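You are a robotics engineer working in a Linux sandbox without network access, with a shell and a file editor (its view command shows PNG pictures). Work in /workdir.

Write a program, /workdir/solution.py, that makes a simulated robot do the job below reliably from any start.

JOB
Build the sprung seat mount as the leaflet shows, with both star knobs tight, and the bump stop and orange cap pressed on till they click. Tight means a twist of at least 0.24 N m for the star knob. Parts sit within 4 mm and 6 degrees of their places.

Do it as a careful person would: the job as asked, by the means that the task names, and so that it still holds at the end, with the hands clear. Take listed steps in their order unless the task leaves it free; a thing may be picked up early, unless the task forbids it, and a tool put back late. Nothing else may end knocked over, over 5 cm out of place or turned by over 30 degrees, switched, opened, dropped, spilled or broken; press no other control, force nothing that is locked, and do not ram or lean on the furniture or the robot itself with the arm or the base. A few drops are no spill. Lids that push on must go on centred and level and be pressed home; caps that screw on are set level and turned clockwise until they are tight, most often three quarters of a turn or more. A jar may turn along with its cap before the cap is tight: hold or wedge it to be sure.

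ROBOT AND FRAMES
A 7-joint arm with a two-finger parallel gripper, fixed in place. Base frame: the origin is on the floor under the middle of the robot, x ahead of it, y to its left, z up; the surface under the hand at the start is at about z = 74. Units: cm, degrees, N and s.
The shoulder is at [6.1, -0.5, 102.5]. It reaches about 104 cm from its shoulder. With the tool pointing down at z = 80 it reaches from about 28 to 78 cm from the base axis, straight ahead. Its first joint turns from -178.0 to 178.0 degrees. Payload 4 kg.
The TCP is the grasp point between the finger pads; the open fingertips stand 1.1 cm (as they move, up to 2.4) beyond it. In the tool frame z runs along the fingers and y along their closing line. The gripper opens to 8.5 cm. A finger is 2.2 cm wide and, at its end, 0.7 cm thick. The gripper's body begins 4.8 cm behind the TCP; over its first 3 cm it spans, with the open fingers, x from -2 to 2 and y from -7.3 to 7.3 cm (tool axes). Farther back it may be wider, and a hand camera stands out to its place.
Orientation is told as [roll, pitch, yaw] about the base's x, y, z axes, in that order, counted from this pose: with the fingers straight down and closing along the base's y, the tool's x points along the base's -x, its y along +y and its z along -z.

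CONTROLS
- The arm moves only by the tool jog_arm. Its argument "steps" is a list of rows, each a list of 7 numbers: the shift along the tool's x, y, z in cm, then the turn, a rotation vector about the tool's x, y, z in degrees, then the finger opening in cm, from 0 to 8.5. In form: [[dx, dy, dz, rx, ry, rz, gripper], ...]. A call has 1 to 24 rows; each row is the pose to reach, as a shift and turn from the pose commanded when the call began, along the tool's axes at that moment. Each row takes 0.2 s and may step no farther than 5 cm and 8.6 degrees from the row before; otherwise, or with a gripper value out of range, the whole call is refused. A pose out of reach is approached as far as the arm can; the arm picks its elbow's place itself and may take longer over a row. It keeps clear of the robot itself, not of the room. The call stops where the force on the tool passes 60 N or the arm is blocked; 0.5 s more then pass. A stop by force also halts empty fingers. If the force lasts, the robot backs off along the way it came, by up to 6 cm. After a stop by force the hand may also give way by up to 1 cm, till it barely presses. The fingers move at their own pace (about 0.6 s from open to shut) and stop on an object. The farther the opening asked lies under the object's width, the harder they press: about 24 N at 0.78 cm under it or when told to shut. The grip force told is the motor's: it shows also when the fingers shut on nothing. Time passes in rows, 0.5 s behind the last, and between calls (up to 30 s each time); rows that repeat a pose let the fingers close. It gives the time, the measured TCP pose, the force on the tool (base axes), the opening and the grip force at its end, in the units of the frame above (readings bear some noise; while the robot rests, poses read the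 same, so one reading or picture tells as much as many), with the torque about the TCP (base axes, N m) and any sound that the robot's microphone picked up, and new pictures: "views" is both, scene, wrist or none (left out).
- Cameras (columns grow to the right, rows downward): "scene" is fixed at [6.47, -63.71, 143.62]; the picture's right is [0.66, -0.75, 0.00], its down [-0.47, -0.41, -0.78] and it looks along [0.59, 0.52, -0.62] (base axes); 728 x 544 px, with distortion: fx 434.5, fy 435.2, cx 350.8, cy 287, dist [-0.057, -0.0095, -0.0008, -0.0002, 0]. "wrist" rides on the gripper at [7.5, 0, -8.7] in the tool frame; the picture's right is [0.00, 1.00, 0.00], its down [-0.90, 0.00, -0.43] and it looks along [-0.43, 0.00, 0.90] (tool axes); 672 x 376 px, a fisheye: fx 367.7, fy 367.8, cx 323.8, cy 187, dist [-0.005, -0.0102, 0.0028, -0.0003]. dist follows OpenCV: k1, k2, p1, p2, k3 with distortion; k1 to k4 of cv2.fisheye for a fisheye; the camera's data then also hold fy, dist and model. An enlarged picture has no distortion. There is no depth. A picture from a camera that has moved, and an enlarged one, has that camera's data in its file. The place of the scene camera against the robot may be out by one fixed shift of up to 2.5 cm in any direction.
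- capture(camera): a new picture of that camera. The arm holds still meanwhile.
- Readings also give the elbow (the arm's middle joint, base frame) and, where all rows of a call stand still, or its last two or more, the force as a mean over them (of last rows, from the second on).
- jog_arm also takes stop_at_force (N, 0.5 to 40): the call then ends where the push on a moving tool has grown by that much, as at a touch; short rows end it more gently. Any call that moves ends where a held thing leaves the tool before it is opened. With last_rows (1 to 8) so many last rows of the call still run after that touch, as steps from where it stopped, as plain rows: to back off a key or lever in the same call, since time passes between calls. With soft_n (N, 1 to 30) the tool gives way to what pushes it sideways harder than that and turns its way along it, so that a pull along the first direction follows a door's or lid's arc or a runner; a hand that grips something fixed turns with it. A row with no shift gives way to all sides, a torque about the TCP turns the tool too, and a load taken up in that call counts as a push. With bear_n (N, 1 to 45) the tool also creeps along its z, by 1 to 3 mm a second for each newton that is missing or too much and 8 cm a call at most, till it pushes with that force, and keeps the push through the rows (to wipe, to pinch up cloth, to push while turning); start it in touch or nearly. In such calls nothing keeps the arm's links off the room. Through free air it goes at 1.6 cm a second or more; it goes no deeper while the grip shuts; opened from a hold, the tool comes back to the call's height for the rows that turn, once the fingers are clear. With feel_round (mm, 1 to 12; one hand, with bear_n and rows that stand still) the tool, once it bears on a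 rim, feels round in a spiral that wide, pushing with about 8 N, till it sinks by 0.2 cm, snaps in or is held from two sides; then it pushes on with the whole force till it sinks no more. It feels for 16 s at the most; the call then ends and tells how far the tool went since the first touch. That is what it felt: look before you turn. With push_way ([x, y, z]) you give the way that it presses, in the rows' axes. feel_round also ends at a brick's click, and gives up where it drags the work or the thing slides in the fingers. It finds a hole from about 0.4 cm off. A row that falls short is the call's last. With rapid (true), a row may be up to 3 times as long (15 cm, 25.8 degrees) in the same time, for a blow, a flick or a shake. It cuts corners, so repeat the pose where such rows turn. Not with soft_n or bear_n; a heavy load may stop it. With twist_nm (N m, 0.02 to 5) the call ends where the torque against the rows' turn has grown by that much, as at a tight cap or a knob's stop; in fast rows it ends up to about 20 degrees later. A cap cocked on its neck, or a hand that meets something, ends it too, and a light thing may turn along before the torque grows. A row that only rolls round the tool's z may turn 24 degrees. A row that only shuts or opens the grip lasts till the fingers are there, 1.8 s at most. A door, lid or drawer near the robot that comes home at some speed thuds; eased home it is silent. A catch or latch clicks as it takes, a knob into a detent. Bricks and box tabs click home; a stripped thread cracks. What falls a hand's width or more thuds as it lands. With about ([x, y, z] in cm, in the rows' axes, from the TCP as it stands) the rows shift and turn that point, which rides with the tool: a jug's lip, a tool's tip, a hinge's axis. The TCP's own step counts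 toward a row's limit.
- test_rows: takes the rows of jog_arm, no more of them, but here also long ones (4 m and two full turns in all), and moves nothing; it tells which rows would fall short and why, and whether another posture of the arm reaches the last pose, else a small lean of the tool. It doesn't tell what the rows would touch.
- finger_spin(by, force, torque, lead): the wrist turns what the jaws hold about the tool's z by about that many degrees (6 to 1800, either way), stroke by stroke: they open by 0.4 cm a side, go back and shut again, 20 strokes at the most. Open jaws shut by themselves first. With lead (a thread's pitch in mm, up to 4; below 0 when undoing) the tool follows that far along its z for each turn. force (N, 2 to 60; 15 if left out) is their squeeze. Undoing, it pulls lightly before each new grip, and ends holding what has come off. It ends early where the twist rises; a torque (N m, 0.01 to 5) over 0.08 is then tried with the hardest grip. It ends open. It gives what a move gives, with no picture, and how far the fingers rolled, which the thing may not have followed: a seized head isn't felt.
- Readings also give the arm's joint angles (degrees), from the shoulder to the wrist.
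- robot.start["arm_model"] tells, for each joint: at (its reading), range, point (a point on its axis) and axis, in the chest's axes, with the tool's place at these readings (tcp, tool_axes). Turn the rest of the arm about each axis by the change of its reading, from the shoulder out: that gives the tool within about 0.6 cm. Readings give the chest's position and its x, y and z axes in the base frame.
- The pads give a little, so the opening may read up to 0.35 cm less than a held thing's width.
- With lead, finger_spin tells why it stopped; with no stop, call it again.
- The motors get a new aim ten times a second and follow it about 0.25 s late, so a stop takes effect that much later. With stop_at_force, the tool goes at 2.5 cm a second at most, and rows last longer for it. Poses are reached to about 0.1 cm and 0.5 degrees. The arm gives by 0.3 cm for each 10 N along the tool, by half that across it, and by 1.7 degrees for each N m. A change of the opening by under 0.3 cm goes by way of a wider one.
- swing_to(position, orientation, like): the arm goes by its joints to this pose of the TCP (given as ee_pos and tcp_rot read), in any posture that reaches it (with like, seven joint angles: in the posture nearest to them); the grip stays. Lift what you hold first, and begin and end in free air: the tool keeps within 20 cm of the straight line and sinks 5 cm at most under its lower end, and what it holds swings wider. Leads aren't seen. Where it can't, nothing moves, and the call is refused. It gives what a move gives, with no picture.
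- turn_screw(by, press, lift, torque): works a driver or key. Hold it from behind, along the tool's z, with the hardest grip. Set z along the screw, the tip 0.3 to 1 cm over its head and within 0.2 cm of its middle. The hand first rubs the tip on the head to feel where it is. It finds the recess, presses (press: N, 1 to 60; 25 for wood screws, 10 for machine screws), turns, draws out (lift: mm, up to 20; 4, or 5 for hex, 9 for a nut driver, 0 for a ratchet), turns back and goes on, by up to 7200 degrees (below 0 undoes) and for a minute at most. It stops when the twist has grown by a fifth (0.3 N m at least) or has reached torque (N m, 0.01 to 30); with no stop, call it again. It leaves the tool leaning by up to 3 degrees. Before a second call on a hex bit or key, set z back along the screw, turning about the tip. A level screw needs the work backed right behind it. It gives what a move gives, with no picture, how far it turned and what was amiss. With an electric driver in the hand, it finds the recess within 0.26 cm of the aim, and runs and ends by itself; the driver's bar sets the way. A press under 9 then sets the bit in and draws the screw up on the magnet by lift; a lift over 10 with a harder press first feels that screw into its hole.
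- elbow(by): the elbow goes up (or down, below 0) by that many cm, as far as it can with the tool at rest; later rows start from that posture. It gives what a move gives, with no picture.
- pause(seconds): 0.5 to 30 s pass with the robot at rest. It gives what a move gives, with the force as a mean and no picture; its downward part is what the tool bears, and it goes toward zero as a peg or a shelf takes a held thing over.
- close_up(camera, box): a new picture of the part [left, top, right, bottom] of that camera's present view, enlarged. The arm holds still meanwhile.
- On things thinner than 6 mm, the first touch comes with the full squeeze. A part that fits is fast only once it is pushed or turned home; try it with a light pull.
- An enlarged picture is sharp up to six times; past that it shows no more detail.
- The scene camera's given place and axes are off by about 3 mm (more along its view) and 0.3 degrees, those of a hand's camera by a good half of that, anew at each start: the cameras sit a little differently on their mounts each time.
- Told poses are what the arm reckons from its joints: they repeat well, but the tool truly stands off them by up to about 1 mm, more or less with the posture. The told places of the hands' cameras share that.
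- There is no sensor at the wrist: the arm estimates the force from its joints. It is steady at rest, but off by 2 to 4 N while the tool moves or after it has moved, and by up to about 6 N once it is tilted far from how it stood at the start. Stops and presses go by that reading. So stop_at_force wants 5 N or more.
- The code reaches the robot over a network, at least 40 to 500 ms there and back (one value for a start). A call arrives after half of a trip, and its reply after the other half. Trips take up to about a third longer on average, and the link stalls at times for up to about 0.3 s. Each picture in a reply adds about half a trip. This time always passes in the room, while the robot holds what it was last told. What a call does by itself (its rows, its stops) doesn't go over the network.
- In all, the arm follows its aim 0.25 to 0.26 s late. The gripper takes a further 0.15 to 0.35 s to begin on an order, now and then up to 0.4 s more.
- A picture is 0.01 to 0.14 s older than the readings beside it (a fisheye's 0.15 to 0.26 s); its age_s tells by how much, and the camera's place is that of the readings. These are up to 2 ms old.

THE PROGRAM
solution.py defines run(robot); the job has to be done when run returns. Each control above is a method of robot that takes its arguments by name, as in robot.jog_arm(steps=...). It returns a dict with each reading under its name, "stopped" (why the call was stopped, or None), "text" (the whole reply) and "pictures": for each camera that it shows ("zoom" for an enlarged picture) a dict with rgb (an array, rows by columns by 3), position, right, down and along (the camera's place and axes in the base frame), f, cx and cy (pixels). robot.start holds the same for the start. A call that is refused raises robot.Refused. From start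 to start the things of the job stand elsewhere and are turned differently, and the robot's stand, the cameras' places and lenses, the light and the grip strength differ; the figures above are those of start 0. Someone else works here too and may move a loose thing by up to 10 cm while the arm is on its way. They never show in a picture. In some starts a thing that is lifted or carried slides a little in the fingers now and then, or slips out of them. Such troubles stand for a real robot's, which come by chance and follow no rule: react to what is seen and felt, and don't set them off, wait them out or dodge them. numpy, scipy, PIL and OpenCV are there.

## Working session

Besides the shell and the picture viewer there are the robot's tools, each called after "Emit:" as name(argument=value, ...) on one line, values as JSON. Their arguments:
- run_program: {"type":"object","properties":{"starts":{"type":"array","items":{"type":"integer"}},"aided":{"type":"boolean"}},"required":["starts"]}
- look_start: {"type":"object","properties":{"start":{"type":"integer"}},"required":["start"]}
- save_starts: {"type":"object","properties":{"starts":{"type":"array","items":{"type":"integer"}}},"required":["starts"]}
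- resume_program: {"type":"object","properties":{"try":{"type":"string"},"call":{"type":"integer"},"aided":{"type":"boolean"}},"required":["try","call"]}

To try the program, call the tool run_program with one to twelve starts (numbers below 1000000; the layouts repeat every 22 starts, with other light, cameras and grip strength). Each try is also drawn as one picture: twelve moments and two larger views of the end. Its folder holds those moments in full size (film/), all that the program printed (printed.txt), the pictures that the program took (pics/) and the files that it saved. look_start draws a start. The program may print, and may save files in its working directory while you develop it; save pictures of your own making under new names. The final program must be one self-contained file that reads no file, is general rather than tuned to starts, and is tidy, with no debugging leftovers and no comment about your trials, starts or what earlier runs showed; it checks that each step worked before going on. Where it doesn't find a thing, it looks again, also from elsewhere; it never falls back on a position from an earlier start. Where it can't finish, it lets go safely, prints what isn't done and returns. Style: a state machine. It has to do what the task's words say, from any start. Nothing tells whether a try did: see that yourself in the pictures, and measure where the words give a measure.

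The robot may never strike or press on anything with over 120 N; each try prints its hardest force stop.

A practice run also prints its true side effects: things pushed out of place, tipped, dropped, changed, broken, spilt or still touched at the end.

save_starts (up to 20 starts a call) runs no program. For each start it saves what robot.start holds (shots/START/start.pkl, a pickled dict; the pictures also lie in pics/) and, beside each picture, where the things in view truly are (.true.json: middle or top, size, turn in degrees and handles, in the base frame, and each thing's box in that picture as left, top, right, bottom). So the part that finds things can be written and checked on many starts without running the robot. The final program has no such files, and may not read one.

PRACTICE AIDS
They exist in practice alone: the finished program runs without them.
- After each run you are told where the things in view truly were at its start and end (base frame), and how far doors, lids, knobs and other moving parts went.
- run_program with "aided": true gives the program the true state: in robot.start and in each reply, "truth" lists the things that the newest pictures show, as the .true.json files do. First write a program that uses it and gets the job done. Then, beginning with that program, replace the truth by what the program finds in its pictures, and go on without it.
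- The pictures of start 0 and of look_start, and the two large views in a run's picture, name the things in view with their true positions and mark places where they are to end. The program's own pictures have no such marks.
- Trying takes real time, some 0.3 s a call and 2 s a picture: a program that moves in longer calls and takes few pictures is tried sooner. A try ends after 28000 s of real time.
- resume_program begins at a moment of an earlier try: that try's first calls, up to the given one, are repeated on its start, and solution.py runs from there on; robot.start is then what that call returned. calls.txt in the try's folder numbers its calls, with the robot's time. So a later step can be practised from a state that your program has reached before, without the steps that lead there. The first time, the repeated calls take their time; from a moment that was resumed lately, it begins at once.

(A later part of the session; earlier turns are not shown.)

```bash
cd /workdir && cat src/g_see.py src/h_world.py
```

```text
# ----------------------------------------------------------------------------- finding things

def log_colours(rgb):
    """Red against green, blue against green, and brightness, as logarithms."""
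    image = np.log(cv2.GaussianBlur(rgb.astype(np.float32), (0, 0), 0.7) + 4)
    return np.stack([image[..., 0] - image[..., 1], image[..., 2] - image[..., 1], image[..., 1]], -1)


def wood_colour(views):
    """The table top's colour in this light; all other colours are judged against it."""
    colours = np.vstack([log_colours(view.rgb)[::4, ::4].reshape(-1, 3) for view in views])
    red, blue = colours[:, 0], colours[:, 1]
    woody = (red > 0.08) & (red < 0.5) & (blue > -0.7) & (red - blue > 0.4)
    return np.median(colours[woody], 0) if woody.any() else None


class Scan:
    """One picture, shrunk to so many pixels a cm and sorted into masks by colour."""

    def __init__(self, view, wood, scale=10):
        self.full = view
        self.view = view.shrunk(scale / view.scale(view.on_level(view.size / 2, TABLE)))
        red, blue, light = np.moveaxis(log_colours(self.view.rgb) - wood, -1, 0)
        self.seen = ~self.view.hand_mask()
        masks = {'wood': (np.abs(red) < 0.1) & (np.abs(blue) < 0.14),
                 'blue': (red < -0.3) & (blue > 0.6),
                 'green': (red < -0.36) & (blue < 0.35),
                 'red': (red > 0.25) & (blue > -0.08),
                 'orange': (red > 0.18) & (blue < -0.14),
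                 'yellow': (red > -0.33) & (red < 0.16) & (blue < np.where(red < -0.1, 0.08, -0.15))}
        grounds = np.concatenate([light[masks[name] & self.seen] + darker
                                  for name, darker in (('wood', 0.0), ('blue', 0.34), ('green', 0.25))])
        light = light - (np.median(grounds) if len(grounds) > 100 else 0.0)
        neutral = (red > -0.4) & (red < -0.09) & (blue > 0.18) & (blue < 0.62) & ~masks['green']
        masks.update(black=neutral & (light < -0.62), pale=neutral & (light >= -0.62),
                     table=masks['wood'] & (light > -0.45))
        self.masks = {name: mask & self.seen for name, mask in masks.items()}

    def at(self, mask, points):
        """The mask's values where these points appear; False outside the picture."""
        pixels = self.view.project(points)
        cols, rows = np.moveaxis(np.clip(np.round(pixels), 0, self.view.size - 1).astype(int), -1, 0)
        return mask[rows, cols] & self.view.frames(pixels, 0)

    def patches(self, colour, allowed):
        """The solid patches of one colour, with their holes filled."""
        mask = self.masks[colour] & allowed
        if colour in ('red', 'yellow'):
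            mask = eroded(grown(mask, 3), 3)
        holes, count = ndimage.label(~mask)
        mask |= (np.bincount(holes.ravel(), minlength=count + 1) < 1200)[holes]
        return grown(eroded(mask, 3), 3)


class Overhead:
    """The colours of several scans, as a map of one level seen from above."""
    CELL = 0.5
    CORNER, CELLS = np.array([-25.0, -95.0]), (290, 400)

    def __init__(self, scans, z):
        self.scans, self.z = scans, z
        self.points = self.place(np.moveaxis(np.indices(self.CELLS), 0, -1))
        self.looks = sum(scan.at(scan.seen, self.points).astype(int) for scan in scans)

    def place(self, cells):
        flat = self.CORNER + np.asarray(cells) * self.CELL
        return np.concatenate([flat, np.full_like(flat[..., :1], self.z)], -1)

    def share(self, *colours):
        votes = sum(scan.at(scan.masks[colour], self.points).astype(np.float32)
                    for scan in self.scans for colour in colours)
        return votes / np.maximum(self.looks, 1).astype(np.float32)

    def covered(self, pose, size):
        return (np.abs(pose.local(self.points)[..., :2]) < np.array(size) / 2).all(-1)

    def rectangle(self, inside, outside, size, yaws=range(0, 180, 3), open_back=False):
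        """The pose of the rectangle that best parts inside from outside, and how well it is filled."""
        reach = int(np.hypot(*size) / 2 / self.CELL) + 5
        offsets = (np.moveaxis(np.indices((2 * reach + 1,) * 2), 0, -1) - reach) * self.CELL
        field = (inside - outside).astype(np.float32)
        best = (-np.inf, None)
        for yaw in yaws:
            local = offsets @ turn_z(yaw)[:2, :2]
            beyond = (np.abs(local) - np.array(size) / 2).max(-1)
            border = (beyond >= 0) & (beyond < 1.5) & ~(open_back & (local[..., 1] > size[1] / 2))
            score = cv2.filter2D(field, -1, (beyond < 0).astype(np.float32) - border)
            cell = np.unravel_index(score.argmax(), score.shape)
            if score[cell] > best[0]:
                best = score[cell], Pose([*self.place(cell)[:2], TABLE], turn_z(yaw))
        return best[1], float(field[self.covered(best[1], size)].mean())


class Thing:
    """A loose part. With no kind, it is something in the way that was not recognised."""

    def __init__(self, kind, pose, score=0.0, shape=None, colour=None):
        self.kind, self.pose, self.score = kind, pose, score
        self.shape, self.colour = shape or kind.shape, colour or kind.colour
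        self.detail = self.failures = 0.0

    @property
    def middle(self):
        return self.pose.apply(self.shape.middle)

    @property
    def points(self):
        return self.pose.apply(self.shape.points)


def overlap(view, mask, known, outlines):
    """How well a silhouette agrees with a mask where the picture is known: 0 to 1."""
    pixels = view.project(np.vstack(outlines))
    low = np.clip(pixels.min(0).astype(int) - 9, 0, view.size - 1)
    high = np.clip(pixels.max(0).astype(int) + 10, low + 1, view.size)
    crop = np.s_[low[1]:high[1], low[0]:high[0]]
    body = np.zeros(high[::-1] - low[::-1], np.uint8)
    for outline in outlines:
        corners = np.round(np.clip(view.project(outline) - low, -2000, 2000) * 8).astype(np.int32)
        cv2.fillConvexPoly(body, cv2.convexHull(corners), 1, shift=3)
    body = body > 0
    either = (body | (grown(body, 7) & mask[crop])) & known[crop]
    return float((body & mask[crop] & known[crop]).sum() / max(either.sum(), 0.6 * body.sum(), 1))


def resting_poses(kind, view, pixel, floor):
    """The ways a part of this kind may lie on the floor so that its middle shows at the pixel."""
    spins = (0, 20, 40) if kind is KNOB else (0,)
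    for tilt in kind.tilts:
        for yaw in (0,) if tilt % 180 == 0 else range(0, 180 if kind.reversible else 360, 15):
            for spin in spins:
                R = turn_z(yaw) @ turn([0, tilt, 0]) @ turn_z(spin)
                hull = np.vstack(kind.shape.hulls) @ R.T
                height = (hull[:, 2].max() - hull[:, 2].min()) / 2
                middle = view.on_level(pixel, floor + height)
                pose = Pose(middle - (hull.max(0) + hull.min(0)) / 2, R)
                outline = cv2.moments(cv2.convexHull(view.project(hull + pose.p).astype(np.float32)))
                centre = np.array([outline['m10'], outline['m01']]) / max(outline['m00'], 1e-6)
                yield pose.shifted(middle - view.on_level(centre, floor + height))


def recognise(scan, colour, mask, known, seeds, floors, others):
    """The part that best explains the patch round these seed pixels, or None."""
    guesses = []
    for kind in (kind for kind in ROUND_KINDS if kind.colour == colour):
        for floor in floors:
            for seed in seeds:
                guesses += [(overlap(scan.view, mask, known, kind.shape.outlines(pose)), kind, pose)
                            for pose in resting_poses(kind, scan.view, seed, floor)]
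    guesses.sort(key=lambda guess: -guess[0])
    best, tried = None, []
    for match, kind, pose in guesses:
        flat = round(pose.tilt) % 180 == 0
        if match < max(0.4, guesses[0][0] - (0.25 if flat else 0.1)):
            continue
        if any(kind is k and angle_between(pose.axis, p.axis) < 25 and np.linalg.norm(pose.p - p.p) < 0.8
               for k, p in tried) or (not flat and len(tried) > 12):
            continue
        tried.append((kind, pose))
        fit = Fit(scan.full, kind.shape, pose, [0.4, 0.4, 0.1, *[0.5 if flat else 6] * 2, 20], 0.9,
                  others=others, colour=colour)
        propped = Fit(scan.full, kind.shape, fit.pose, [0.4, 0.4, 0.3, 8, 8, 20], others=others, colour=colour)
        if propped.evidence > fit.evidence + 0.08 * abs(fit.evidence) + 4:
            fit = propped
        score = (overlap(scan.view, mask, known, kind.shape.outlines(fit.pose)) + 0.6 * fit.support
                 + 0.002 * fit.evidence + (0.08 if fit.pose.tilt < 15 else 0.0))
        if best is None or score > best.score:
            best = Thing(kind, fit.pose, score)
    return best


def fit_plate(view, guess, others):
    """The bridge plate near the guess, however it is propped up."""
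    rough = Fit(view, Shape(PLATE.shape.pieces[0]), guess, [1.5, 1.5, 0.8, 1, 8, 8], 1.5, guess.R, others,
                'green outline').pose
    fits = [Fit(view, PLATE.shape, rough.turned(turn(rough.R[:, 0] * roll), rough.p), [0.4, 0.4, 0.4, 6, 3, 2],
                0.5, rough.R, others) for roll in (0, -8, 8, -16, 16, -24, 24)]
    return max(fits, key=lambda fit: fit.evidence)


class World:
    """What is known about the table. built holds the mounted parts, with poses in the base's frame."""
    RECOGNISED = 1.1

    def __init__(self):
        self.wood = self.table = self.leaflet = self.base = None
        self.trays, self.loose, self.built, self.snags = [], [], [], []

    # ---- what stands where

    def assembly(self):
        if self.base is None:
            return []
        return [(BASE, self.base)] + [(thing.shape, self.base @ thing.pose) for thing in self.built]

    def solids(self, without=None):
        return self.assembly() + [(t.shape, t.pose) for t in self.loose if t is not without and t.kind]

    def near(self, point, distance, without=None):
        return [(shape, pose) for shape, pose in self.solids(without)
                if flat_distance(pose.p, point) < distance + shape.span]

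    def nearest(self, kind, point):
        return min((thing for thing in self.loose if thing.kind is kind), default=None,
                   key=lambda thing: flat_distance(thing.middle, point))

    def build(self, kind, place, seen):
        """Counts a part as mounted at this place on the base."""
        self.loose = [thing for thing in self.loose if np.linalg.norm(thing.pose.p - seen.p) > 2.0]
        self.built.append(Thing(kind, self.base.inverse() @ seen if kind is KNOB else place))

    def refit_built(self, view, kind):
        thing = next(thing for thing in self.built if thing.kind is kind)
        others = [(other.shape, self.base @ other.pose) for other in self.built if other is not thing]
        fit = Fit(view, thing.shape, self.base @ thing.pose, [0.08, 0.08, 0.04, 0.4, 0.4, 0.4], others=others)
        if fit.support > 0.5:
            thing.pose = self.base.inverse() @ fit.pose

    def platforms(self, without=None):
        """The level surfaces above the table top, highest first, as (pose, size, height)."""
        slabs = [(pose, 2 * shape.pieces[0].half, pose.p[2] + shape.pieces[0].thickness)
                 for shape, pose in self.solids(without) if shape in (BASE, PLATE.shape)]
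        slabs += [(tray, np.array(TRAY_SIZE) - 2 * RIM_WIDTH, TABLE + TRAY_FLOOR) for tray in self.trays]
        return sorted(slabs, key=lambda slab: -slab[2])

    def floors_behind(self, view, pixel):
        """The heights of the surfaces that a thing seen at this pixel may lie on."""
        heights = [z for pose, size, z in self.platforms()
                   if (np.abs(pose.local(view.on_level(pixel, z + 0.8))[:2]) < size / 2).all()]
        return heights + [TABLE] if not heights or heights[-1] > TABLE + 1 else heights

    def floor_under(self, point, without=None):
        return max([TABLE] + [z for pose, size, z in self.platforms(without)
                              if z < point[2] and (np.abs(pose.local(point)[:2]) < size / 2).all()])

    def edge_distance(self, point):
        """How far the point is inside the table's outline."""
        return cv2.pointPolygonTest(self.table[:, :2].astype(np.float32), tuple(map(float, point[:2])), True)

    def leaflet_faces(self, wider=0.0):
        """Points on the leaflet's board and on its foot."""
        x = np.linspace(-1, 1, 46) * (LEAFLET_SIZE[0] / 2 + wider)
        up = np.array([0, np.sin(np.radians(LEAFLET_LEAN)), np.cos(np.radians(LEAFLET_LEAN))])
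        return [self.leaflet.apply((x[:, None, None] * [1, 0, 0] + np.arange(length + 0.5)[:, None] * way)
                                   .reshape(-1, 3) + 0.3 * UP)
                for way, length in ((up, LEAFLET_SIZE[1]), (level(90), LEAFLET_FOOT))] if self.leaflet else []

    def rims(self):
        rings = []
        for inset in (0.0, RIM_WIDTH):
            corners = np.array([[1, 1], [-1, 1], [-1, -1], [1, -1], [1, 1]]) * (np.array(TRAY_SIZE) / 2 - inset)
            ring = np.vstack([np.linspace(a, b, 80) for a, b in zip(corners, corners[1:])])
            rings += [np.c_[ring, np.full(len(ring), z)] for z in (RIM_HEIGHT, RIM_HEIGHT / 2)]
        return [tray.apply(np.vstack(rings)) for tray in self.trays]

    def safe_height(self):
        """The height above which nothing but the leaflet is in the way."""
        return max([TABLE + POST_TOP] + [pose.p[2] + shape.height for shape, pose in self.solids()]) + 2.0

    def obstacles(self, *without):
        """Points on everything that the hand or its load must not touch."""
        clouds = [pose.apply(shape.points) for shape, pose in self.assembly()]
        clouds += [thing.points for thing in self.loose if thing not in without]
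        return np.vstack(clouds + self.rims() + self.leaflet_faces(1.5) + self.snags)

    # ---- taking in pictures

    def survey(self, views):
        """Finds everything anew from pictures that cover the table."""
        self.wood = wood_colour(views) if self.wood is None else self.wood
        if self.wood is None:
            return
        scans = [Scan(view, self.wood) for view in views]
        ground = Overhead(scans, TABLE)
        regions, _ = ndimage.label(grown(eroded(ground.share('table', 'blue') > 0.45, 2), 4))
        top = (ground.share('table') > 0.9) & (Overhead(scans, TABLE - TABLE_THICKNESS).share('table') > 0.9)
        top &= (regions > 0) & (regions == np.bincount(regions[regions > 0], minlength=1).argmax())
        if top.sum() < 400:
            return
        self.table = ground.points[top][ConvexHull(ground.points[top][:, :2]).vertices]
        on_table = np.zeros(top.shape, np.uint8)
        cv2.fillConvexPoly(on_table, cv2.convexHull(np.argwhere(top)[:, ::-1].astype(np.int32)), 1)
        self.find_leaflet(ground, on_table > 0)
        self.loose, self.snags = [], []
        self.find_trays(scans, on_table > 0)
        self.find_base(scans)
        self.find_plate(scans)
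        for scan in sorted(scans, key=lambda scan: -scan.masks['table'].mean()):
            self.find_parts(scan)

    def update(self, view):
        """Checks the trays and the loose parts against one picture."""
        scan = Scan(view, self.wood)
        self.trays = [self.fit_tray(view, tray) for tray in self.trays]
        self.check_plate(scan)
        self.find_parts(scan)

    def check_plate(self, scan):
        plate = next((thing for thing in self.loose if thing.kind is PLATE), None)
        if plate is not None:
            top = plate.pose.apply([[x, y, PLATE_THICKNESS] for x in range(-10, 11) for y in (-1.8, 1.8)])
            seen = scan.at(scan.seen, top)
            if seen.mean() > 0.8 and scan.at(scan.masks['green'], top)[seen].mean() < 0.6:
                self.loose.remove(plate)
            elif seen.mean() < 0.9 or scan.full.scale(plate.pose.p) < 1.2 * plate.detail:
                return
        self.find_plate([scan])

    def find_leaflet(self, ground, on_table):
        facing = int(azimuth(self.table.mean(0))) - 90
        paper = (ground.looks > 0) * eroded(on_table, 3) * (1 - ground.share('wood', 'blue'))
        pose, filled = ground.rectangle(paper * (0.5 + ground.share('pale') / 2), ground.share('wood', 'blue'),
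                                        (LEAFLET_SIZE[0] + 1, 5), range(facing - 60, facing + 60, 2), True)
        if filled > 0.5:
            self.leaflet = pose.shifted(-2.5 * pose.R[:, 1])

    def find_trays(self, scans, on_table):
        rims = Overhead(scans, TABLE + 1.0)
        blue, self.trays = rims.share('blue') * on_table, []
        for _ in range(2):
            pose, filled = rims.rectangle(blue, rims.share('wood'), TRAY_SIZE)
            if filled > 0.4:
                blue = blue * ~rims.covered(pose, TRAY_SIZE)
                self.trays.append(self.fit_tray(self.best_view(scans, TRAY, pose), pose))

    def fit_tray(self, view, pose):
        """The tray near this pose, or farther off if it is not there."""
        best = None
        for play in (1.5, 10.0):
            fit = Fit(view, TRAY, pose, [play, play, 0.02, 0.02, 0.02, 6], play, None,
                      self.near(pose.p, 20), 'blue outline')
            if best is None or fit.evidence > max(best.evidence, 0) + 40:
                best = fit
            if best.support > 0.5 or best.seen < 0.15:
                break
        return best.pose if best.support > 0.5 and best.evidence > 20 else pose

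    @staticmethod
    def best_view(scans, shape, pose):
        points = pose.apply(shape.points)
        return max(scans, key=lambda scan: scan.at(scan.seen, points).mean() ** 4 * scan.full.scale(pose.p)).full

    def green_on_table(self, scans, z):
        """An overhead map, and its green apart from the leaflet's print."""
        overhead = Overhead(scans, z)
        green = overhead.share('green')
        if self.leaflet:
            local = self.leaflet.local(overhead.points)
            green = green * ~((local[..., 1] > -0.5) & (np.abs(local[..., 0]) < 22 + local[..., 1]))
        return overhead, green

    def find_base(self, scans):
        """Looks for the base anywhere in these pictures; True if it is there."""
        overhead, green = self.green_on_table(scans, TABLE + BASE_THICKNESS)
        pose, filled = overhead.rectangle(green, overhead.share('wood', 'blue'), (25, 11))
        if filled < 0.35:
            return False
        if self.base is not None and pose.R[:, 0] @ self.base.R[:, 0] < 0:
            pose = Pose(pose.p, pose.R @ turn_z(180))
        view = self.best_view(scans, BASE, pose)
        fit = max((self.fit_base(view, Pose(pose.p, pose.R @ turn_z(yaw)), 2.0) for yaw in (0, -3, 3, -7, 7)),
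                  key=lambda fit: fit.evidence)
        fit = self.fit_base(view, fit.pose, 0.3)
        if fit.support > 0.45:
            self.base = fit.pose
        return fit.support > 0.45

    def fit_base(self, view, guess, search, others=()):
        guess = Pose([*guess.p[:2], TABLE], turn_z(heading(guess.R[:, 0])))
        others = [(thing.shape, guess @ thing.pose) for thing in self.built] + list(others)
        return Fit(view, BASE, guess, [0.4, 0.4, 0.05, 0.1, 0.1, 2], search, others=others)

    def find_plate(self, scans):
        """Looks for the loose bridge plate in these pictures."""
        if any(shape is PLATE.shape for shape, _ in [*self.assembly(), *scans[0].full.carried]):
            return
        overhead, green = self.green_on_table(scans, TABLE + 1.5)
        if self.base is not None:
            green = green * ~overhead.covered(self.base, (26.5, 12.5))
        pose, filled = overhead.rectangle(green, overhead.share('wood', 'blue'), (21, 5.2))
        if filled > 0.4:
            view = self.best_view(scans, PLATE.shape, pose)
            fit = fit_plate(view, pose.raised(0.9), self.assembly())
            plate = Thing(PLATE, fit.pose, 2 * fit.support)
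            plate.detail = fit.scale * fit.seen ** 3
            self.loose = [thing for thing in self.loose if thing.kind is not PLATE] + [plate]

    def find_parts(self, scan):
        """Checks the loose parts against one picture, and adds those that are new in it."""
        view = scan.view
        hiding = self.leaflet_faces(1.0) + [
            outline for shape, pose in self.solids() if shape is BASE or shape is PLATE.shape
            for outline in shape.outlines(pose)[1:]]
        hiding += [outline for thing in self.built if thing.kind is not PLATE
                   for outline in thing.shape.outlines(self.base @ thing.pose)]
        clear = scan.seen & ~view.silhouette(hiding, 3)
        rows, cols = np.indices(clear.shape)
        flat = view.on_level(np.stack([cols, rows], -1), TABLE)
        sides = unit(np.cross(UP, np.roll(self.table, -1, 0) - self.table))
        inside = np.min([(flat - corner) @ side for corner, side in zip(self.table, sides)], 0)
        for colour in ('orange', 'yellow', 'red', 'black', 'pale'):
            allowed = clear & (inside > {'red': -6.0, 'orange': -1.5, 'yellow': -1.5}.get(colour, 0.3))
            mask = scan.patches(colour, allowed)
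            known = allowed & (mask | ~grown(scan.masks['red'] | self.covering(scan), 2))
            self.loose = [thing for thing in self.loose
                          if thing.colour != colour or self.still_holds(scan, thing, mask, known)]
            self.add_parts(scan, colour, mask, known)

    def covering(self, scan):
        """Where the bridge plate shows, which may hide parts under it."""
        plates = [shape.outlines(pose)[0] for shape, pose in self.solids() if shape is PLATE.shape]
        return scan.view.silhouette(plates, 2) & scan.masks['green']

    @staticmethod
    def detail(scan, thing, known):
        """How well this picture shows the thing: its pixels a cm, less for what is hidden or aslant."""
        steep = unit(scan.view.camera.p - thing.middle)[2]
        return scan.full.scale(thing.middle) * scan.at(known, thing.points).mean() ** 3 * steep

    def still_holds(self, scan, thing, mask, known):
        """False where the picture shows that the thing has gone, or shows it better than before."""
        visible = scan.at(known, thing.points).mean()
        if visible < 0.5:
            return True
        match = overlap(scan.view, mask, known, thing.shape.outlines(thing.pose))
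        return (match > (0.6 if visible > 0.9 and thing.kind else 0.15)
                and self.detail(scan, thing, known) < 1.2 * thing.detail)

    def add_parts(self, scan, colour, mask, known):
        view = scan.view
        left = mask & ~view.silhouette([outline for thing in self.loose if thing.colour == colour
                                        for outline in thing.shape.outlines(thing.pose)], 4)
        for _ in range(10):
            depth = ndimage.distance_transform_edt(np.pad(left, 1))[1:-1, 1:-1]
            peak = np.array(np.unravel_index(depth.argmax(), depth.shape))
            floors = self.floors_behind(view, peak[::-1])
            scale = view.scale(view.on_level(peak[::-1], floors[0]))
            if depth.max() < 0.45 * scale:
                return
            regions, _ = ndimage.label(left)
            patch = regions == regions[tuple(peak)]
            centre = np.argwhere(patch).mean(0)
            seeds = [centre[::-1]] + ([peak[::-1]] if np.linalg.norm(peak - centre) > 0.7 * scale else [])
            spot = view.on_level(seeds[0], floors[0] + 1)
            area, thing = patch.sum() / scale ** 2, None
            if 2.5 < area < 150:
                thing = recognise(scan, colour, mask, known, seeds, floors, self.near(spot, 6))
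            if thing is not None and thing.score > self.RECOGNISED:
                left &= ~view.silhouette(thing.shape.outlines(thing.pose), 4)
                real = self.edge_distance(thing.middle) > (-1.0 if thing.pose.tilt < 15 else 1.0)
            else:
                radius = min(np.sqrt(area / np.pi), 4.0)
                lump = Shape(pin(radius, 0, 7 if colour == 'red' else min(2 * radius, 3.0), 0.2))
                thing = Thing(None, Pose([*spot[:2], floors[0]]), 0.0, lump, colour)
                left &= ~patch
                real = (3 < area < 150 and depth.max() > 0.7 * scale and self.edge_distance(spot) > 1.5
                        and all(flat_distance(spot, other.middle) > 2 for other in self.loose))
            thing.detail = self.detail(scan, thing, known)
            if real:
                self.loose.append(thing)
```

```bash
cd /workdir && cat src/i_plan.py src/j_measure.py
```

```text
# ----------------------------------------------------------------------------- planning

BOX_MARGINS = np.array([0.0, 0.05, 0.2, 0.3] * 2 + [0.6] * 4)
FINGERS = [0, 1, 4, 5]


def room(tool, opening, points, boxes=slice(None)):
    """The gap (cm) between the hand and the nearest of these points, or the table under its body."""
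    low, high = (corner[boxes] for corner in hand_boxes(opening))
    local = tool.local(points)
    local = local[((local > low.min(0) - 3) & (local < high.max(0) + 3)).all(1)]
    outside = np.maximum(np.maximum(low[:, None] - local, local - high[:, None]), 0)
    gaps = np.sqrt(np.einsum('ijk,ijk->ij', outside, outside).min(1, initial=9.0))
    heights = tool.apply(box_corners(low, high))[..., 2].min(1) - TABLE - TRAY_FLOOR
    margins = BOX_MARGINS[boxes]
    return float((np.where(margins > 0.1, np.minimum(gaps, heights), gaps) - margins).min())


def lowest(tool, opening, load=None):
    """The height of the lowest point of the hand and of its load (a Thing in the tool frame)."""
    points = box_corners(*hand_boxes(opening)).reshape(-1, 3)
    if load is not None:
        points = np.vstack([points] + load.shape.outlines(load.pose))
    return tool.apply(points)[:, 2].min()


def lifted(tool, opening, load, height):
    """The pose raised until all of it is above the height, and drawn in where that is too far."""
    tool = tool.raised(max(0.0, height - lowest(tool, opening, load)))
    for _ in range(8):
        if np.linalg.norm(tool.p - HAND_LENGTH * tool.axis - SHOULDER) < UPPER_ARM + FOREARM - 1.3:
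            break
        tool = tool.shifted(-0.7 * level(azimuth(tool.p)))
    return tool


def twist_change(a, b):
    return abs(tool_coordinates(a)[5] - tool_coordinates(b)[5])


def lean_in_hand(tool, part):
    """The angle between the part's axis and the hand's."""
    return angle_between(-tool.axis, part.axis)


def stances(thing):
    """The poses that a part may be taken to have: one that is the same either way up may have two."""
    poses = [thing.pose]
    if thing.kind.reversible:
        poses.append(thing.pose.turned(turn(thing.pose.R[:, 0] * 180), thing.middle))
        return [pose for pose in poses if pose.tilt < 125]
    return poses


class Grasp:
    """Where the tool goes for the part at this pose, how wide it opens, and how wide the part is."""

    def __init__(self, tool, part, opening, width, cost):
        self.tool, self.part, self.opening, self.width, self.cost = tool, part, opening, width, cost


def grasp_axes(kind, part):
    """Tool axes that close across the part's axis, each with a cost for how it will be held."""
    standing = part.tilt < 45 or part.tilt > 135
    across = unit(np.cross(part.axis, UP))
    spins = range(0, 360, 10) if standing else [heading(across @ part.R) + half for half in (0, 180)]
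    for spin in spins:
        closing = part.R @ level(spin)
        if abs(closing[2]) > 0.42:
            continue
        cost = 0.0
        if kind is KNOB and standing:
            cost = abs(wrap(spin, 60)) / 12
        elif kind is PLATE:
            cost = 1.5 * abs(np.sin(np.radians(spin)))
        for lean in range(-180, 180, 6):
            along = turn(closing * lean) @ -part.axis
            if along[2] < -0.5:
                again = 3.0 if abs(lean) > kind.most_lean else 0.0
                yield np.c_[np.cross(closing, along), closing, along], cost + again + abs(lean) / 18


def plan_grasp(world, thing, now, without=None):
    """The best grasp on a loose part, or None. without: a thing to leave out of account."""
    grasps = [grasp_for(world, thing, part, now, without) for part in stances(thing)]
    return min((grasp for grasp in grasps if grasp), key=lambda grasp: grasp.cost, default=None)


def grasp_for(world, thing, part, now, without):
    kind = thing.kind
    low, high, width = kind.band if part.tilt < 30 else kind.girth
    widest = 4.0 if kind is KNOB else width
    grip_point = part.apply(UP * (low + high) / 2)
    band = part.apply(np.outer(np.linspace(low, high, 21), UP))
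    points = world.obstacles(thing, without)
    points = points[np.linalg.norm(points - grip_point, axis=1) < 45]
    close_by = points[np.linalg.norm(points - grip_point, axis=1) < 9]
    own = thing.points
    floor = max(world.floor_under(thing.middle, thing), own[:, 2].min() - 0.3)
    ledge = low if part.tilt < 30 and kind not in (BUSH, KNOB) else None
    tip = fingertip(width)

    options = []
    for axes, cost in grasp_axes(kind, part):
        rough = Pose(grip_point - axes[:, 2] * (tip - 0.5), axes)
        if strain(rough) <= 1:
            options.append((cost + 2.5 * strain(rough) + twist_change(rough, now) / 400, axes))
    best = None
    for cost, axes in sorted(options, key=lambda option: option[0]):
        if best is not None and cost > best.cost:
            break
        for offset, over_rim in itertools.product((0.0, -0.4, 0.4, -0.75, 0.75), (False, True)):
            corners = np.array([[x - offset, y * (width / 2 + 0.7), 0] for x in (-1.1, 1.1) for y in (-1, 1)])
            corners = grip_point + corners @ axes.T
            limit = TABLE + RIM_HEIGHT + 0.11 if over_rim else floor + 0.13
            depth = min(max((high - low) / 2 + 0.4, 1.0), (corners[:, 2].min() - limit) / -axes[2, 2])
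            if ledge is not None:
                depth = min(depth, (part.local(corners)[:, 2].min() - ledge - 0.1) / -(axes[:, 2] @ part.axis))
            tool = Pose(grip_point - axes @ [offset, 0, tip - depth], axes)
            on_pad = tool.local(band)
            contact = (high - low) * ((np.abs(on_pad[:, 0]) < 1.0) & (on_pad[:, 2] < tip)).mean()
            if contact < 0.18:
                continue
            for gap, narrow in ((0.9, 0.0), (0.5, 0.4), (0.25, 1.2)):
                total = cost + narrow + 1.2 * abs(offset) + 4 * max(0.0, min(high - low, 1.0) - contact)
                if best is not None and total >= best.cost:
                    break
                opening = min(widest + 2 * gap, FULL_OPENING)
                space = min(room(tool, size, close_by, FINGERS) for size in (opening, width))
                if space < 0.1 or room(tool, opening, own) < 0.05:
                    continue
                space = min(space, room(tool, opening, points))
                total += 4 * max(0.0, 0.6 - space)
                if space >= 0.1 and (best is None or total < best.cost):
                    best = Grasp(tool, part, opening, width, total)
    return best


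def plan_look(world, point, now, distance, shun=()):
    """A pose from which the hand camera has a clear, steep view of the point.

    shun: camera places that have been tried.
    """
    points, solids = world.obstacles(), world.near(point, 25)
    rim = point + 2.0 * np.array([level(angle) for angle in range(0, 360, 60)])
    options = []
    for twist, lean, side in itertools.product(range(-135, 136, 45), range(-48, 25, 8), (0, -14, 14)):
        axes = tool_axes(azimuth(point), (side, lean), twist)
        tool = Pose(point - axes @ [3.0, 0, distance - 9.0], axes)
        tool = tool.shifted(tool.axis * min(0.0, lowest(tool, FULL_OPENING) - world.safe_height()) / -axes[2, 2])
        eye = tool.apply(CAMERA_IN_TOOL.p)
        cost = (3 * strain(tool) + (angle_between(eye - point, UP) / 25) ** 2 + (abs(lean) + abs(side)) / 40
                + twist_change(tool, now) / 200 + 3 * sum(np.linalg.norm(eye - old) < 6 for old in shun))
        options.append((cost + (20 if strain(tool) > 1 else 0), tool, eye))
    best = (np.inf, None)
    for cost, tool, eye in sorted(options, key=lambda option: option[0]):
        if cost > best[0]:
            break
        hidden = sum(shape.hides(pose.local(rim), pose.local(eye)).mean() for shape, pose in solids
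                     if flat_distance(pose.p, point) > 2.5)
        cost += 4 * hidden + 10 * max(0.0, 1.5 - room(tool, FULL_OPENING, points))
        best = min(best, (cost, tool), key=lambda option: option[0])
    return best[1]


def tool_for(load, part, spin):
    """The tool pose that puts the load's axis on the part pose's, turned by spin about it."""
    return Pose(part.p, part.R @ turn_z(spin)) @ load.pose.inverse()


def plan_mounting(world, load, seat, opening, now):
    """The spin for mounting the load at the seat, and how far short of it the hand must stop."""
    kind, points = load.kind, world.obstacles()
    points = points[np.linalg.norm(points - seat.p, axis=1) < 45]
    best = (np.inf, None, None)
    for spin in (0, 180) if kind is PLATE else range(0, 360, 10):
        tool = tool_for(load, seat, spin)
        above = lifted(tool, opening, load, world.safe_height())
        effort = max(strain(tool), strain(above))
        cost = 3 * effort + twist_change(tool, now) / 300
        if kind is KNOB:
            cost = 3 * effort + abs(tool_coordinates(tool)[5] - 125) / 20
        if effort > 1 or cost > best[0]:
            continue
        for short in (0.0,) if kind in FASTENED else np.arange(0, 4.6, 0.3):
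            space = min(room(tool.raised(short), size, points) for size in (opening, opening + 1.2))
            if space >= 0.1:
                best = min(best, (cost + (0.3 if kind is SEAT else 1.5) * short + 2 * max(0.0, 1.2 - space), spin, short))
                break
    return best[1:] if best[1] is not None else None


def plan_pressing(world, point, now):
    """The upright tool pose at this point that leaves the closed hand the most room."""
    points = world.obstacles()
    points = points[np.linalg.norm((points - point)[:, :2], axis=1) > 2.6]
    tools = [Pose(point, tool_axes(azimuth(point), (0, 0), twist)) for twist in range(-140, 141, 10)]
    return max(tools, key=lambda tool: min(room(tool, 0.0, points), 1.5) - twist_change(tool, now) / 600)


def free_spots(world, radius, shun=()):
    """Places on the table or in a tray with room for a part and for the hand, roomiest first."""
    tree = cKDTree(world.obstacles()[:, :2])
    spots = []
    for bearing, reach in itertools.product(range(-60, 76, 4), range(38, 67, 4)):
        spot = around(bearing, reach, TABLE + 0.7)
        spot[2] = world.floor_under(spot)
        space = min(tree.query(spot[:2])[0], world.edge_distance(spot) - 2) - radius
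        if space > 1.5 and all(flat_distance(spot, place) > radius + keep_off for place, keep_off in shun):
            spots.append((min(space, 6.0) - abs(reach - 50) / 8, spot))
    return [spot for _, spot in sorted(spots, key=lambda item: -item[0])]


def plan_set_down(world, load, opening, now, shun):
    """A tool pose that stands the load on a free spot, as near to upright as the hand allows."""
    kind, points = load.kind, world.obstacles()
    spots = free_spots(world, load.shape.radius, shun)
    spots = sorted(spots[:24], key=lambda spot: flat_distance(spot, now.p))[:8]
    closing = load.pose.R.T @ [0.0, 1.0, 0.0]
    for tilt in (tilt for tilt in (0, 90, 180) if tilt in kind.tilts):
        best = (np.inf, None)
        for spot, spin, way in itertools.product(spots, range(0, 360, 20), (1, -1) if tilt == 90 else (1,)):
            part = Pose(spot, turn_z(spin) @ turn(way * tilt * unit(closing * [1, 1, 0])))
            hull = np.vstack(load.shape.outlines(part))
            part = part.shifted(spot - [*hull.mean(0)[:2], hull[:, 2].min()])
            tool = part @ load.pose.inverse()
            drop = max(0.0, spot[2] + 0.1 - lowest(tool, opening))
            tool = tool.raised(drop)
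            effort = max(strain(tool), strain(lifted(tool, opening, load, world.safe_height())))
            cost = 3 * effort + 3 * drop + flat_distance(spot, now.p) / 40 + twist_change(tool, now) / 400
            if tilt == 90:
                along = -unit(part.axis + UP)
                across = unit(np.cross(along, UP))
                cost += 3 * min(strain(Pose(spot, np.c_[np.cross(y, along), y, along])) for y in (across, -across))
            if effort <= 1 and drop < 0.8 and cost < best[0] and room(tool, opening + 1.5, points) > 0.1:
                best = (cost, tool)
        if best[1] is not None:
            return best[1]
    return None


def plan_nudge(world, thing):
    """A shift along its floor that brings a hemmed-in part into the open, and the pose to start from."""
    points = world.obstacles(thing)
    tree = cKDTree(points[points[:, 2] > thing.points[:, 2].min() + 0.2][:, :2])

    def merit(shift):
        way = thing.middle + np.outer([0.25, 0.5, 0.75, 1.0], shift)
        gaps = tree.query(way[:, :2])[0]
        return (np.minimum(gaps, thing.shape.radius + 2.5).sum() - max(0.0, reach_of(way[-1]) - 70) / 2
                - 3 * max(0.0, 4 - world.edge_distance(way[-1])))

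    shift = max((3.0 * level(angle) for angle in range(0, 360, 15)), key=merit)
    top = np.r_[thing.middle[:2], thing.points[:, 2].max()]
    options = []
    for twist in range(-120, 121, 20):
        tool = tool_pose(eased(np.r_[azimuth(top), reach_of(top), top[2] + 2.4, 0, 0, twist]))
        pads = tool.apply([[x, 0, fingertip(0)] for x in (-1.1, 1.1)])
        tool = tool.shifted(top - (pads.mean(0) if tool.tilt > 176 else pads[pads[:, 2].argmin()]))
        space = min(room(tool.shifted(share * shift).raised(0.3), 0.0, points) for share in (0, 1))
        options.append((min(space, 1.0) - strain(tool) - abs(twist) / 500, space, tool))
    _, space, tool = max(options, key=lambda option: option[0])
    return (tool, shift) if space > 0.05 else None


def plan_route(world, arm, goal, load):
    """Poses that rise clear of everything, pass the leaflet, and end at or above the goal."""
    faces = np.vstack(world.leaflet_faces(1.5) + [np.zeros((1, 3))])
    tree, opening = cKDTree(faces), max(arm.grip, arm.opening)
    best = (-np.inf, None)
    for extra, inward in itertools.product((0, 6, 12), (0, 8, 16)):
        height = world.safe_height() + extra
        stops = [lifted(pose, opening, load, height) for pose in (arm.aim, goal)]
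        if inward:
            a, b = (tool_coordinates(stop) for stop in stops)
            reach = max(min(a[1], b[1], 70) - inward + 8, 36)
            stops[1:1] = [tool_pose(eased(np.r_[c[0], min(c[1], reach), c[2], 0, 0, c[5]])) for c in (a, b)]
        way = [lifted(pose, opening, load, height) for pose in stops[:1] + arm.arcs(stops)]
        space = min(room(pose, opening, faces) for pose in way)
        if load is not None:
            space = min(space, *(tree.query(pose.apply(load.points))[0].min() for pose in way))
        merit = min(space, 1.5) - 3 * max(0.0, max(strain(pose) for pose in way) - 1.3)
        if merit > best[0] + 0.2:
            best = merit, way
        if merit >= 1.5:
            break
    way = [arm.aim] + best[1]
    return [pose for a, b in zip(way, way[1:]) if apart(a, b) for pose in straight(a, b)]


# ----------------------------------------------------------------------------- measuring

def calibrate(fits, base):
    """The hand camera's true place against its told one, from fits of the base in several views."""
    roots = [np.linalg.cholesky(fit.information + np.eye(6)).T for fit in fits]

    def poses(x):
        return Pose(x[:3], turn(x[3:6])), Pose(base.p + x[6:9], turn([x[9], x[10], x[11]]) @ base.R)

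    def errors(x):
        mount, true = poses(x)
        rows = [x / [0.12, 0.12, 0.12, 0.18, 0.18, 0.18, 2, 2, 0.06, 0.06, 0.06, 2]]
        for fit, root in zip(fits, roots):
            shown = fit.view.camera @ (fit.view.told @ mount).inverse() @ true
            away = np.r_[shown.apply(BASE.middle) - fit.pose.apply(BASE.middle),
                         np.radians(rotvec(shown.R @ fit.pose.R.T))]
            rows.append(root @ away)
        return np.concatenate(rows)

    return poses(least_squares(errors, np.zeros(12)).x)


def held(thing, tool):
    """The thing in the tool's frame, once the pads have squared it up between them."""
    kind, part = thing.kind, tool.inverse() @ thing.pose
    part = part.turned(align(part.axis, part.axis * [1, 0, 1]), part.apply(UP * np.mean(kind.band[:2])))
    if kind.reversible and part.axis[2] > 0:
        part = part.turned(turn([0, 180, 0]), part.apply(kind.shape.middle))
    return Thing(kind, part.shifted([0, -part.p[1], 0]))


def fit_load(view, load, others):
    """The fit of the part in the fingers, which may have slid or swivelled there."""
    tool, kind = view.tool, load.kind
    guess = tool @ load.pose
    closing = tool.R[:, 1]
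    axes = np.c_[unit(np.cross(closing, guess.axis)), closing, guess.axis]
    pivot = guess.apply(UP * np.mean(kind.band[:2]))

    def attempt(swivel, search):
        return Fit(view, load.shape, guess.turned(turn(closing * swivel), pivot), [0.3, 0.06, 0.3, 1, 5, 8],
                   search, axes, others, kind.colour)

    best = attempt(0, 0.0)
    if best.agreement < 0.75:
        fits = [attempt(swivel, search) for swivel in (0, -10, 10, -22, 22, -40, 40) for search in (0.6, 1.5)]
        other = max(fits, key=lambda fit: fit.evidence)
        if other.evidence > best.evidence + 0.1 * abs(best.evidence):
            best = other
    return best


def fit_on_pin(view, kind, place, others):
    """The fit of a part that is threaded on at its place, or hangs above it."""
    spins = (0, 20, 40) if kind is KNOB else (0,)
    play = 0.25 if kind is SPRING else 0.08
    fits = [Fit(view, kind.shape, Pose(place.p + UP * rise, place.R @ turn_z(spin)),
                [play, play, 0.25, 1.5, 1.5, 1 if kind is PLATE else 15], 0.0, None, others, kind.colour)
            for rise in (0.0, 0.4, 0.8, 1.3, 1.9) for spin in spins]
    return max(fits, key=lambda fit: fit.evidence)


def colour_share(view, wood, kind, pose, others):
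    """How much of the part's visible skin has the part's colour in the picture."""
    scan, eye = Scan(view, wood, 30), view.camera.p
    points = pose.apply(kind.shape.points)
    for shape, at in [(kind.shape, pose), *others]:
        points = points[~shape.hides(at.local(points), at.local(eye))]
    points = points[scan.at(scan.seen, points)]
    mask = scan.masks[kind.colour] | (kind.colour == 'pale' and scan.masks['black'])
    return float(scan.at(grown(mask, 2), points).mean()) if len(points) else 0.0
```

```bash
cd /workdir && sed -n 1,330p src/k_job.py
```

```text
# ----------------------------------------------------------------------------- the job

class Step:
    """One part of the leaflet: its pin (x along the base), and the heights of its place and the pin's top."""

    def __init__(self, kind, x, z, mouth):
        self.kind, self.x, self.z, self.mouth = kind, x, z, mouth
        self.tries = self.misses = self.stalls = 0


def leaflet_steps():
    def on_posts(kind, z):
        return [Step(kind, x, z, POST_TOP) for x in (POST_X, -POST_X)]

    plate_z = 9.4
    on_spindle = [Step(kind, 0.0, z, plate_z + SPINDLE_TOP)
                  for kind, z in ((RACE, 10.0), (CAGE, 10.8), (FLANGE, 11.7), (CAP, 13.75))]
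    return (on_posts(SEAT, 0.8) + [Step(BUMP, 0.0, 0.8, PEG_TOP)] + on_posts(SPRING, 1.6) + on_posts(BUSH, 7.6)
            + [Step(PLATE, 0.0, plate_z, POST_TOP)] + on_posts(BUFFER, 10.0) + on_posts(KNOB, 11.4) + on_spindle)


class Job:
    """The state machine. Each state is a method that returns the next state, or None at the end."""
    MOST_TRIES = 14
    CLOSE_DETAIL = 11.0
    TIGHT, FULL_TWIST = 0.35, 0.6

    def __init__(self, robot):
        self.robot, self.arm, self.world = robot, Arm(robot), World()
        self.steps = leaflet_steps()
        self.thing = self.grasp = self.plate_start = self.last_seen = None
        self.spin = self.short = 0.0
        self.surveys = self.mishaps = 0
        self.calibrated = self.base_found = False
        self.eyes, self.searches = [], None

    def run(self):
        state = self.survey
        while state is not None:
            try:
                state = state()
            except Lost:
                print(f'The {self.thing.kind.name} slipped out of the fingers.')
                state = self.after_loss
            except (Blocked, self.robot.Refused) as reason:
                print(f'A move failed: {reason}')
                self.mishaps += 1
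                state = self.get_free if self.mishaps < 25 else self.give_up

    # ---- shared moves and looks

    @property
    def step(self):
        return self.steps[0]

    def place(self, z):
        """The pose at height z on the pin of the present step."""
        return self.world.base @ Pose([self.step.x, 0.0, z])

    def candidates(self):
        return [thing for thing in self.world.loose if thing.kind is self.step.kind and thing.failures < 4]

    def height(self):
        """How high the underside of the load is above the table."""
        return self.world.base.local(self.arm.part.p)[2]

    def above(self, tool):
        return lifted(tool, max(self.arm.grip, self.arm.opening), self.arm.load, self.world.safe_height())

    def rise(self):
        self.arm.line(self.above(self.arm.aim), free=True)

    def travel(self, goal):
        """Goes to the goal, or to above it where it is low."""
        arm = self.arm
        way = plan_route(self.world, arm, goal, arm.load)
        end = self.above(goal)
        arm.follow(way + straight(way[-1] if way else arm.aim, end) + [end] * 2, free=True)

    def sink(self, depth, step, force):
        """Goes down that far with care, going on past brief touches. True if it got there."""
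        arm = self.arm
        goal = arm.pose.p[2] - depth
        for _ in range(5):
            start = arm.pose.p[2]
            if arm.feel_to(arm.aim.raised(goal - start), step, force):
                return True
            arm.ease_off()
            if arm.pose.p[2] < goal + 0.25 or arm.pose.p[2] > start - 0.12:
                break
        return arm.pose.p[2] < goal + 0.25

    def reset_posture(self, bearing):
        """Brings the elbow up and unwinds the wrist, high above the table."""
        arm = self.arm
        c = tool_coordinates(arm.aim)
        arm.follow(arm.arcs([arm.aim, tool_pose([np.clip(c[0], -30, 55), 50, 108, 0, 0, c[5]])]), free=True)
        for goal in (bearing, 0, 30):
            try:
                return arm.swing(tool_pose([goal, 53, 110, 0, 0, -90]))
            except self.robot.Refused:
                continue

    def look(self, point, distance=25.0):
        """Takes a wide picture of the point from a place not yet tried, and takes in what it shows."""
        self.travel(plan_look(self.world, point, self.arm.aim, distance, self.eyes))
        view = self.arm.picture()
        self.eyes.append(view.camera.p)
        self.check_base(view)
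        self.world.update(view)
        return view

    def check_base(self, view, least=0.5):
        """Follows the base if at least this share of it is in the picture. True if it was found."""
        world = self.world
        fit = world.fit_base(view, world.base, 0.0)
        if fit.framed < least:
            return False
        if fit.support < 0.7:
            fit = max(fit, world.fit_base(view, world.base, 1.5), key=lambda fit: fit.evidence)
        if fit.support > 0.55:
            world.base = fit.pose
            return True
        return world.find_base([Scan(view, world.wood)])

    def find_base_again(self):
        self.eyes = []
        for _ in range(3):
            self.travel(plan_look(self.world, self.world.base.p, self.arm.aim, 40.0, self.eyes))
            view = self.arm.picture()
            self.eyes.append(view.camera.p)
            if self.check_base(view):
                return True
        return False

    def measure_load(self, *points):
        """Measures how the part sits in the fingers; gives the picture, or None if it does not show it."""
        arm = self.arm
        view = arm.look_at(np.vstack([arm.part.apply(arm.load.shape.points), *points]), 1.0)
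        fit = fit_load(view, arm.load, [])
        if fit.agreement < 0.5:
            return None
        arm.load.pose = arm.pose.inverse() @ fit.pose
        view.carried = [(arm.load.shape, fit.pose)]
        return view

    # ---- states: finding

    def survey(self):
        """Looks the whole table over."""
        arm, world = self.arm, self.world
        reach, z, twist, first = ((53, 110, -90, -60), (58, 104, 0, -66), (44, 108, 90, -46))[self.surveys % 3]
        self.surveys += 1
        arm.set_grip(FULL_OPENING)
        self.rise()
        self.reset_posture(-30)
        views = []
        for bearing in range(first, 90, 28):
            pose = tool_pose(eased(np.array([bearing, reach, z, 0, -24 * (twist == 0), twist], float)))
            try:
                arm.follow(arm.arcs([arm.aim, pose]) + [pose], free=True)
            except Blocked:
                break
            views.append(arm.picture())
        world.survey(views)
        if world.base is None:
            return self.survey if self.surveys < 3 else self.give_up
        return self.choose if self.calibrated else self.calibrate

    def calibrate(self):
        """Finds how the camera sits on the hand, from views of the base from three sides."""
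        arm, world, fits = self.arm, self.world, []
        self.calibrated = True
        for twist in (-115, 0, 115):
            axes = tool_axes(azimuth(world.base.p), (0, 0), twist)
            self.travel(Pose(world.base.p + UP * 24 + axes[:, 0] * 1.5, axes))
            view = arm.look_at(world.base.apply(BASE.points))
            others = [pair for pair in world.solids() if pair[0] is not BASE]
            rough = world.fit_base(view, world.base, 1.0, others)
            fit = Fit(view, BASE, rough.pose, [0.3, 0.3, 0.3, 1, 1, 1], others=others)
            if fit.support > 0.6:
                fits.append(fit)
        if len(fits) == 3:
            arm.mount, world.base = calibrate(fits, world.base)
        return self.choose

    def choose(self):
        """Picks the loose part for the next step."""
        if not self.steps:
            return self.inspect
        self.step.tries += 1
        if self.step.tries > self.MOST_TRIES:
            return self.give_up
        if not self.candidates():
            return self.search
        self.thing = min(self.candidates(), key=lambda thing: (
            thing.failures + reach_of(thing.middle) / 60 + min(thing.pose.tilt, 90) / 90 - 3 * min(thing.score, 1.5)))
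        self.eyes, self.searches = [], None
        return self.find

    def search(self):
        """Looks wherever the missing part is likeliest to be, and then everywhere."""
        world, kind = self.world, self.step.kind
        if self.searches is None:
            doubtful = [thing.middle for thing in sorted(world.loose, key=lambda thing: thing.score)
                        if thing.colour == kind.colour and (thing.detail < self.CLOSE_DETAIL or not thing.kind)]
            hiding = [pose.p for shape, pose in world.solids() if shape in (BASE, PLATE.shape)][:2]
            self.searches = [self.last_seen] * (self.last_seen is not None) + doubtful[:6] + hiding * 2
            self.eyes = []
        while self.searches:
            self.look(self.searches.pop(0), 30.0)
            if self.candidates():
                return self.choose
        self.searches = None
        self.step.tries += 2
        return self.survey

    def find(self):
        """Looks at the chosen part from close by: it may have been moved."""
        world, kind, expected = self.world, self.thing.kind, self.thing.middle
        self.last_seen = expected
        for _ in range(3):
            self.look(expected)
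            thing = world.nearest(kind, expected)
            if thing is None or flat_distance(thing.middle, expected) > 14:
                return self.choose
            if flat_distance(thing.middle, expected) < 4:
                world.update(self.arm.look_at(thing.points, 3.5))
                thing = world.nearest(kind, expected)
                if thing is None or flat_distance(thing.middle, expected) > 4:
                    return self.choose
                if thing.detail > self.CLOSE_DETAIL:
                    break
            expected = thing.middle
        thing.failures, self.thing = self.thing.failures, thing
        if kind is PLATE and self.plate_start is None:
            self.plate_start = thing.pose.p
        self.grasp = plan_grasp(world, thing, self.arm.aim)
        return self.approach if self.grasp else self.make_room

    # ---- states: picking up

    def make_room(self):
        """Chooses between taking a neighbour away and pushing the part into the open."""
        world, thing = self.world, self.thing
        thing.failures += 1
        for other in world.loose:
            if (other.kind and other is not thing and other.failures < 2
                    and flat_distance(other.middle, thing.middle) < other.shape.span + 9
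                    and plan_grasp(world, thing, self.arm.aim, other) and plan_grasp(world, other, self.arm.aim)):
                self.thing, self.eyes = other, []
                return self.find
        return self.nudge

    def nudge(self):
        """Drags the part along with the closed fingertips."""
        arm, world, thing = self.arm, self.world, self.thing
        plan = plan_nudge(world, thing)
        if plan is None:
            world.snags = []
            return self.choose
        tool, shift = plan
        arm.grip = 0.0
        self.travel(tool)
        if arm.feel_to(tool.raised(0.6), hold=2):
            arm.true_up(tool.raised(0.6))
            self.sink(1.2, 0.2, 6)
            arm.line(arm.aim.raised(-0.18), hold=1)
            arm.feel_to(arm.aim.shifted(shift), 0.6, 14)
        self.rise()
        arm.set_grip(FULL_OPENING)
        thing.pose, thing.detail, world.snags = thing.pose.shifted(shift / 2), 0.0, []
        return self.choose

    def approach(self):
        """Comes down over the part and measures it once more."""
        arm, world, thing, grasp = self.arm, self.world, self.thing, self.grasp
        arm.grip = max(grasp.opening, 6.0)
        self.travel(grasp.tool)
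        if not arm.feel_to(grasp.tool.raised(4.0 + 3.0 * (thing.kind is PLATE)), hold=2):
            return self.snagged
        view = arm.look_at(thing.points, 1.5)
        others = world.near(thing.middle, 6, thing)
        fit = Fit(view, thing.shape, grasp.part, [0.2, 0.2, 0.08, 1.5, 1.5, 4], 0.5, None, others, thing.colour)
        if fit.agreement < 0.55:
            thing.failures, thing.detail = thing.failures + 0.5, 0.0
            return self.choose
        grasp.tool = grasp.tool.shifted(fit.pose.apply(thing.shape.middle) - thing.middle)
        thing.pose = fit.pose
        return self.close_on

    def close_on(self):
        """Goes down round the part and grips it."""
        arm, thing, grasp = self.arm, self.thing, self.grasp
        arm.grip = grasp.opening
        over = grasp.tool.raised(arm.aim.p[2] - grasp.tool.p[2])
        arm.line(over, hold=1, free=True)
        arm.true_up(over)
        if not self.sink(arm.pose.p[2] - grasp.tool.p[2], 4.6, 8):
            return self.snagged
        arm.set_grip(grasp.width - 1.05)
        widest = 3.95 if thing.kind is KNOB else grasp.width
        if arm.squeeze < 4 or not grasp.width - 0.45 < arm.opening < widest + 0.25:
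            arm.set_grip(grasp.opening)
            return self.snagged
        self.world.loose.remove(thing)
        arm.load = held(thing, arm.pose)
        return self.lift

    def snagged(self):
        """Notes where the fingertips met something, so that the next grasp is another one."""
        arm = self.arm
        half, tip = arm.opening / 2 + 0.4, fingertip(arm.opening)
        self.world.snags.append(arm.pose.apply([[0, -half, tip], [0, half, tip]]))
        self.thing.failures, self.thing.detail = self.thing.failures + 1, 0.0
        self.rise()
        return self.choose

    def lift(self):
        """Lifts the part and checks that it is held well enough to be mounted."""
        arm = self.arm
        arm.feel_to(arm.aim.raised(2.5), force=14)
        self.rise()
        self.world.snags, self.base_found = [], False
        if self.measure_load() is None or arm.load.kind is not self.step.kind:
            return self.set_down
        return self.carry
```

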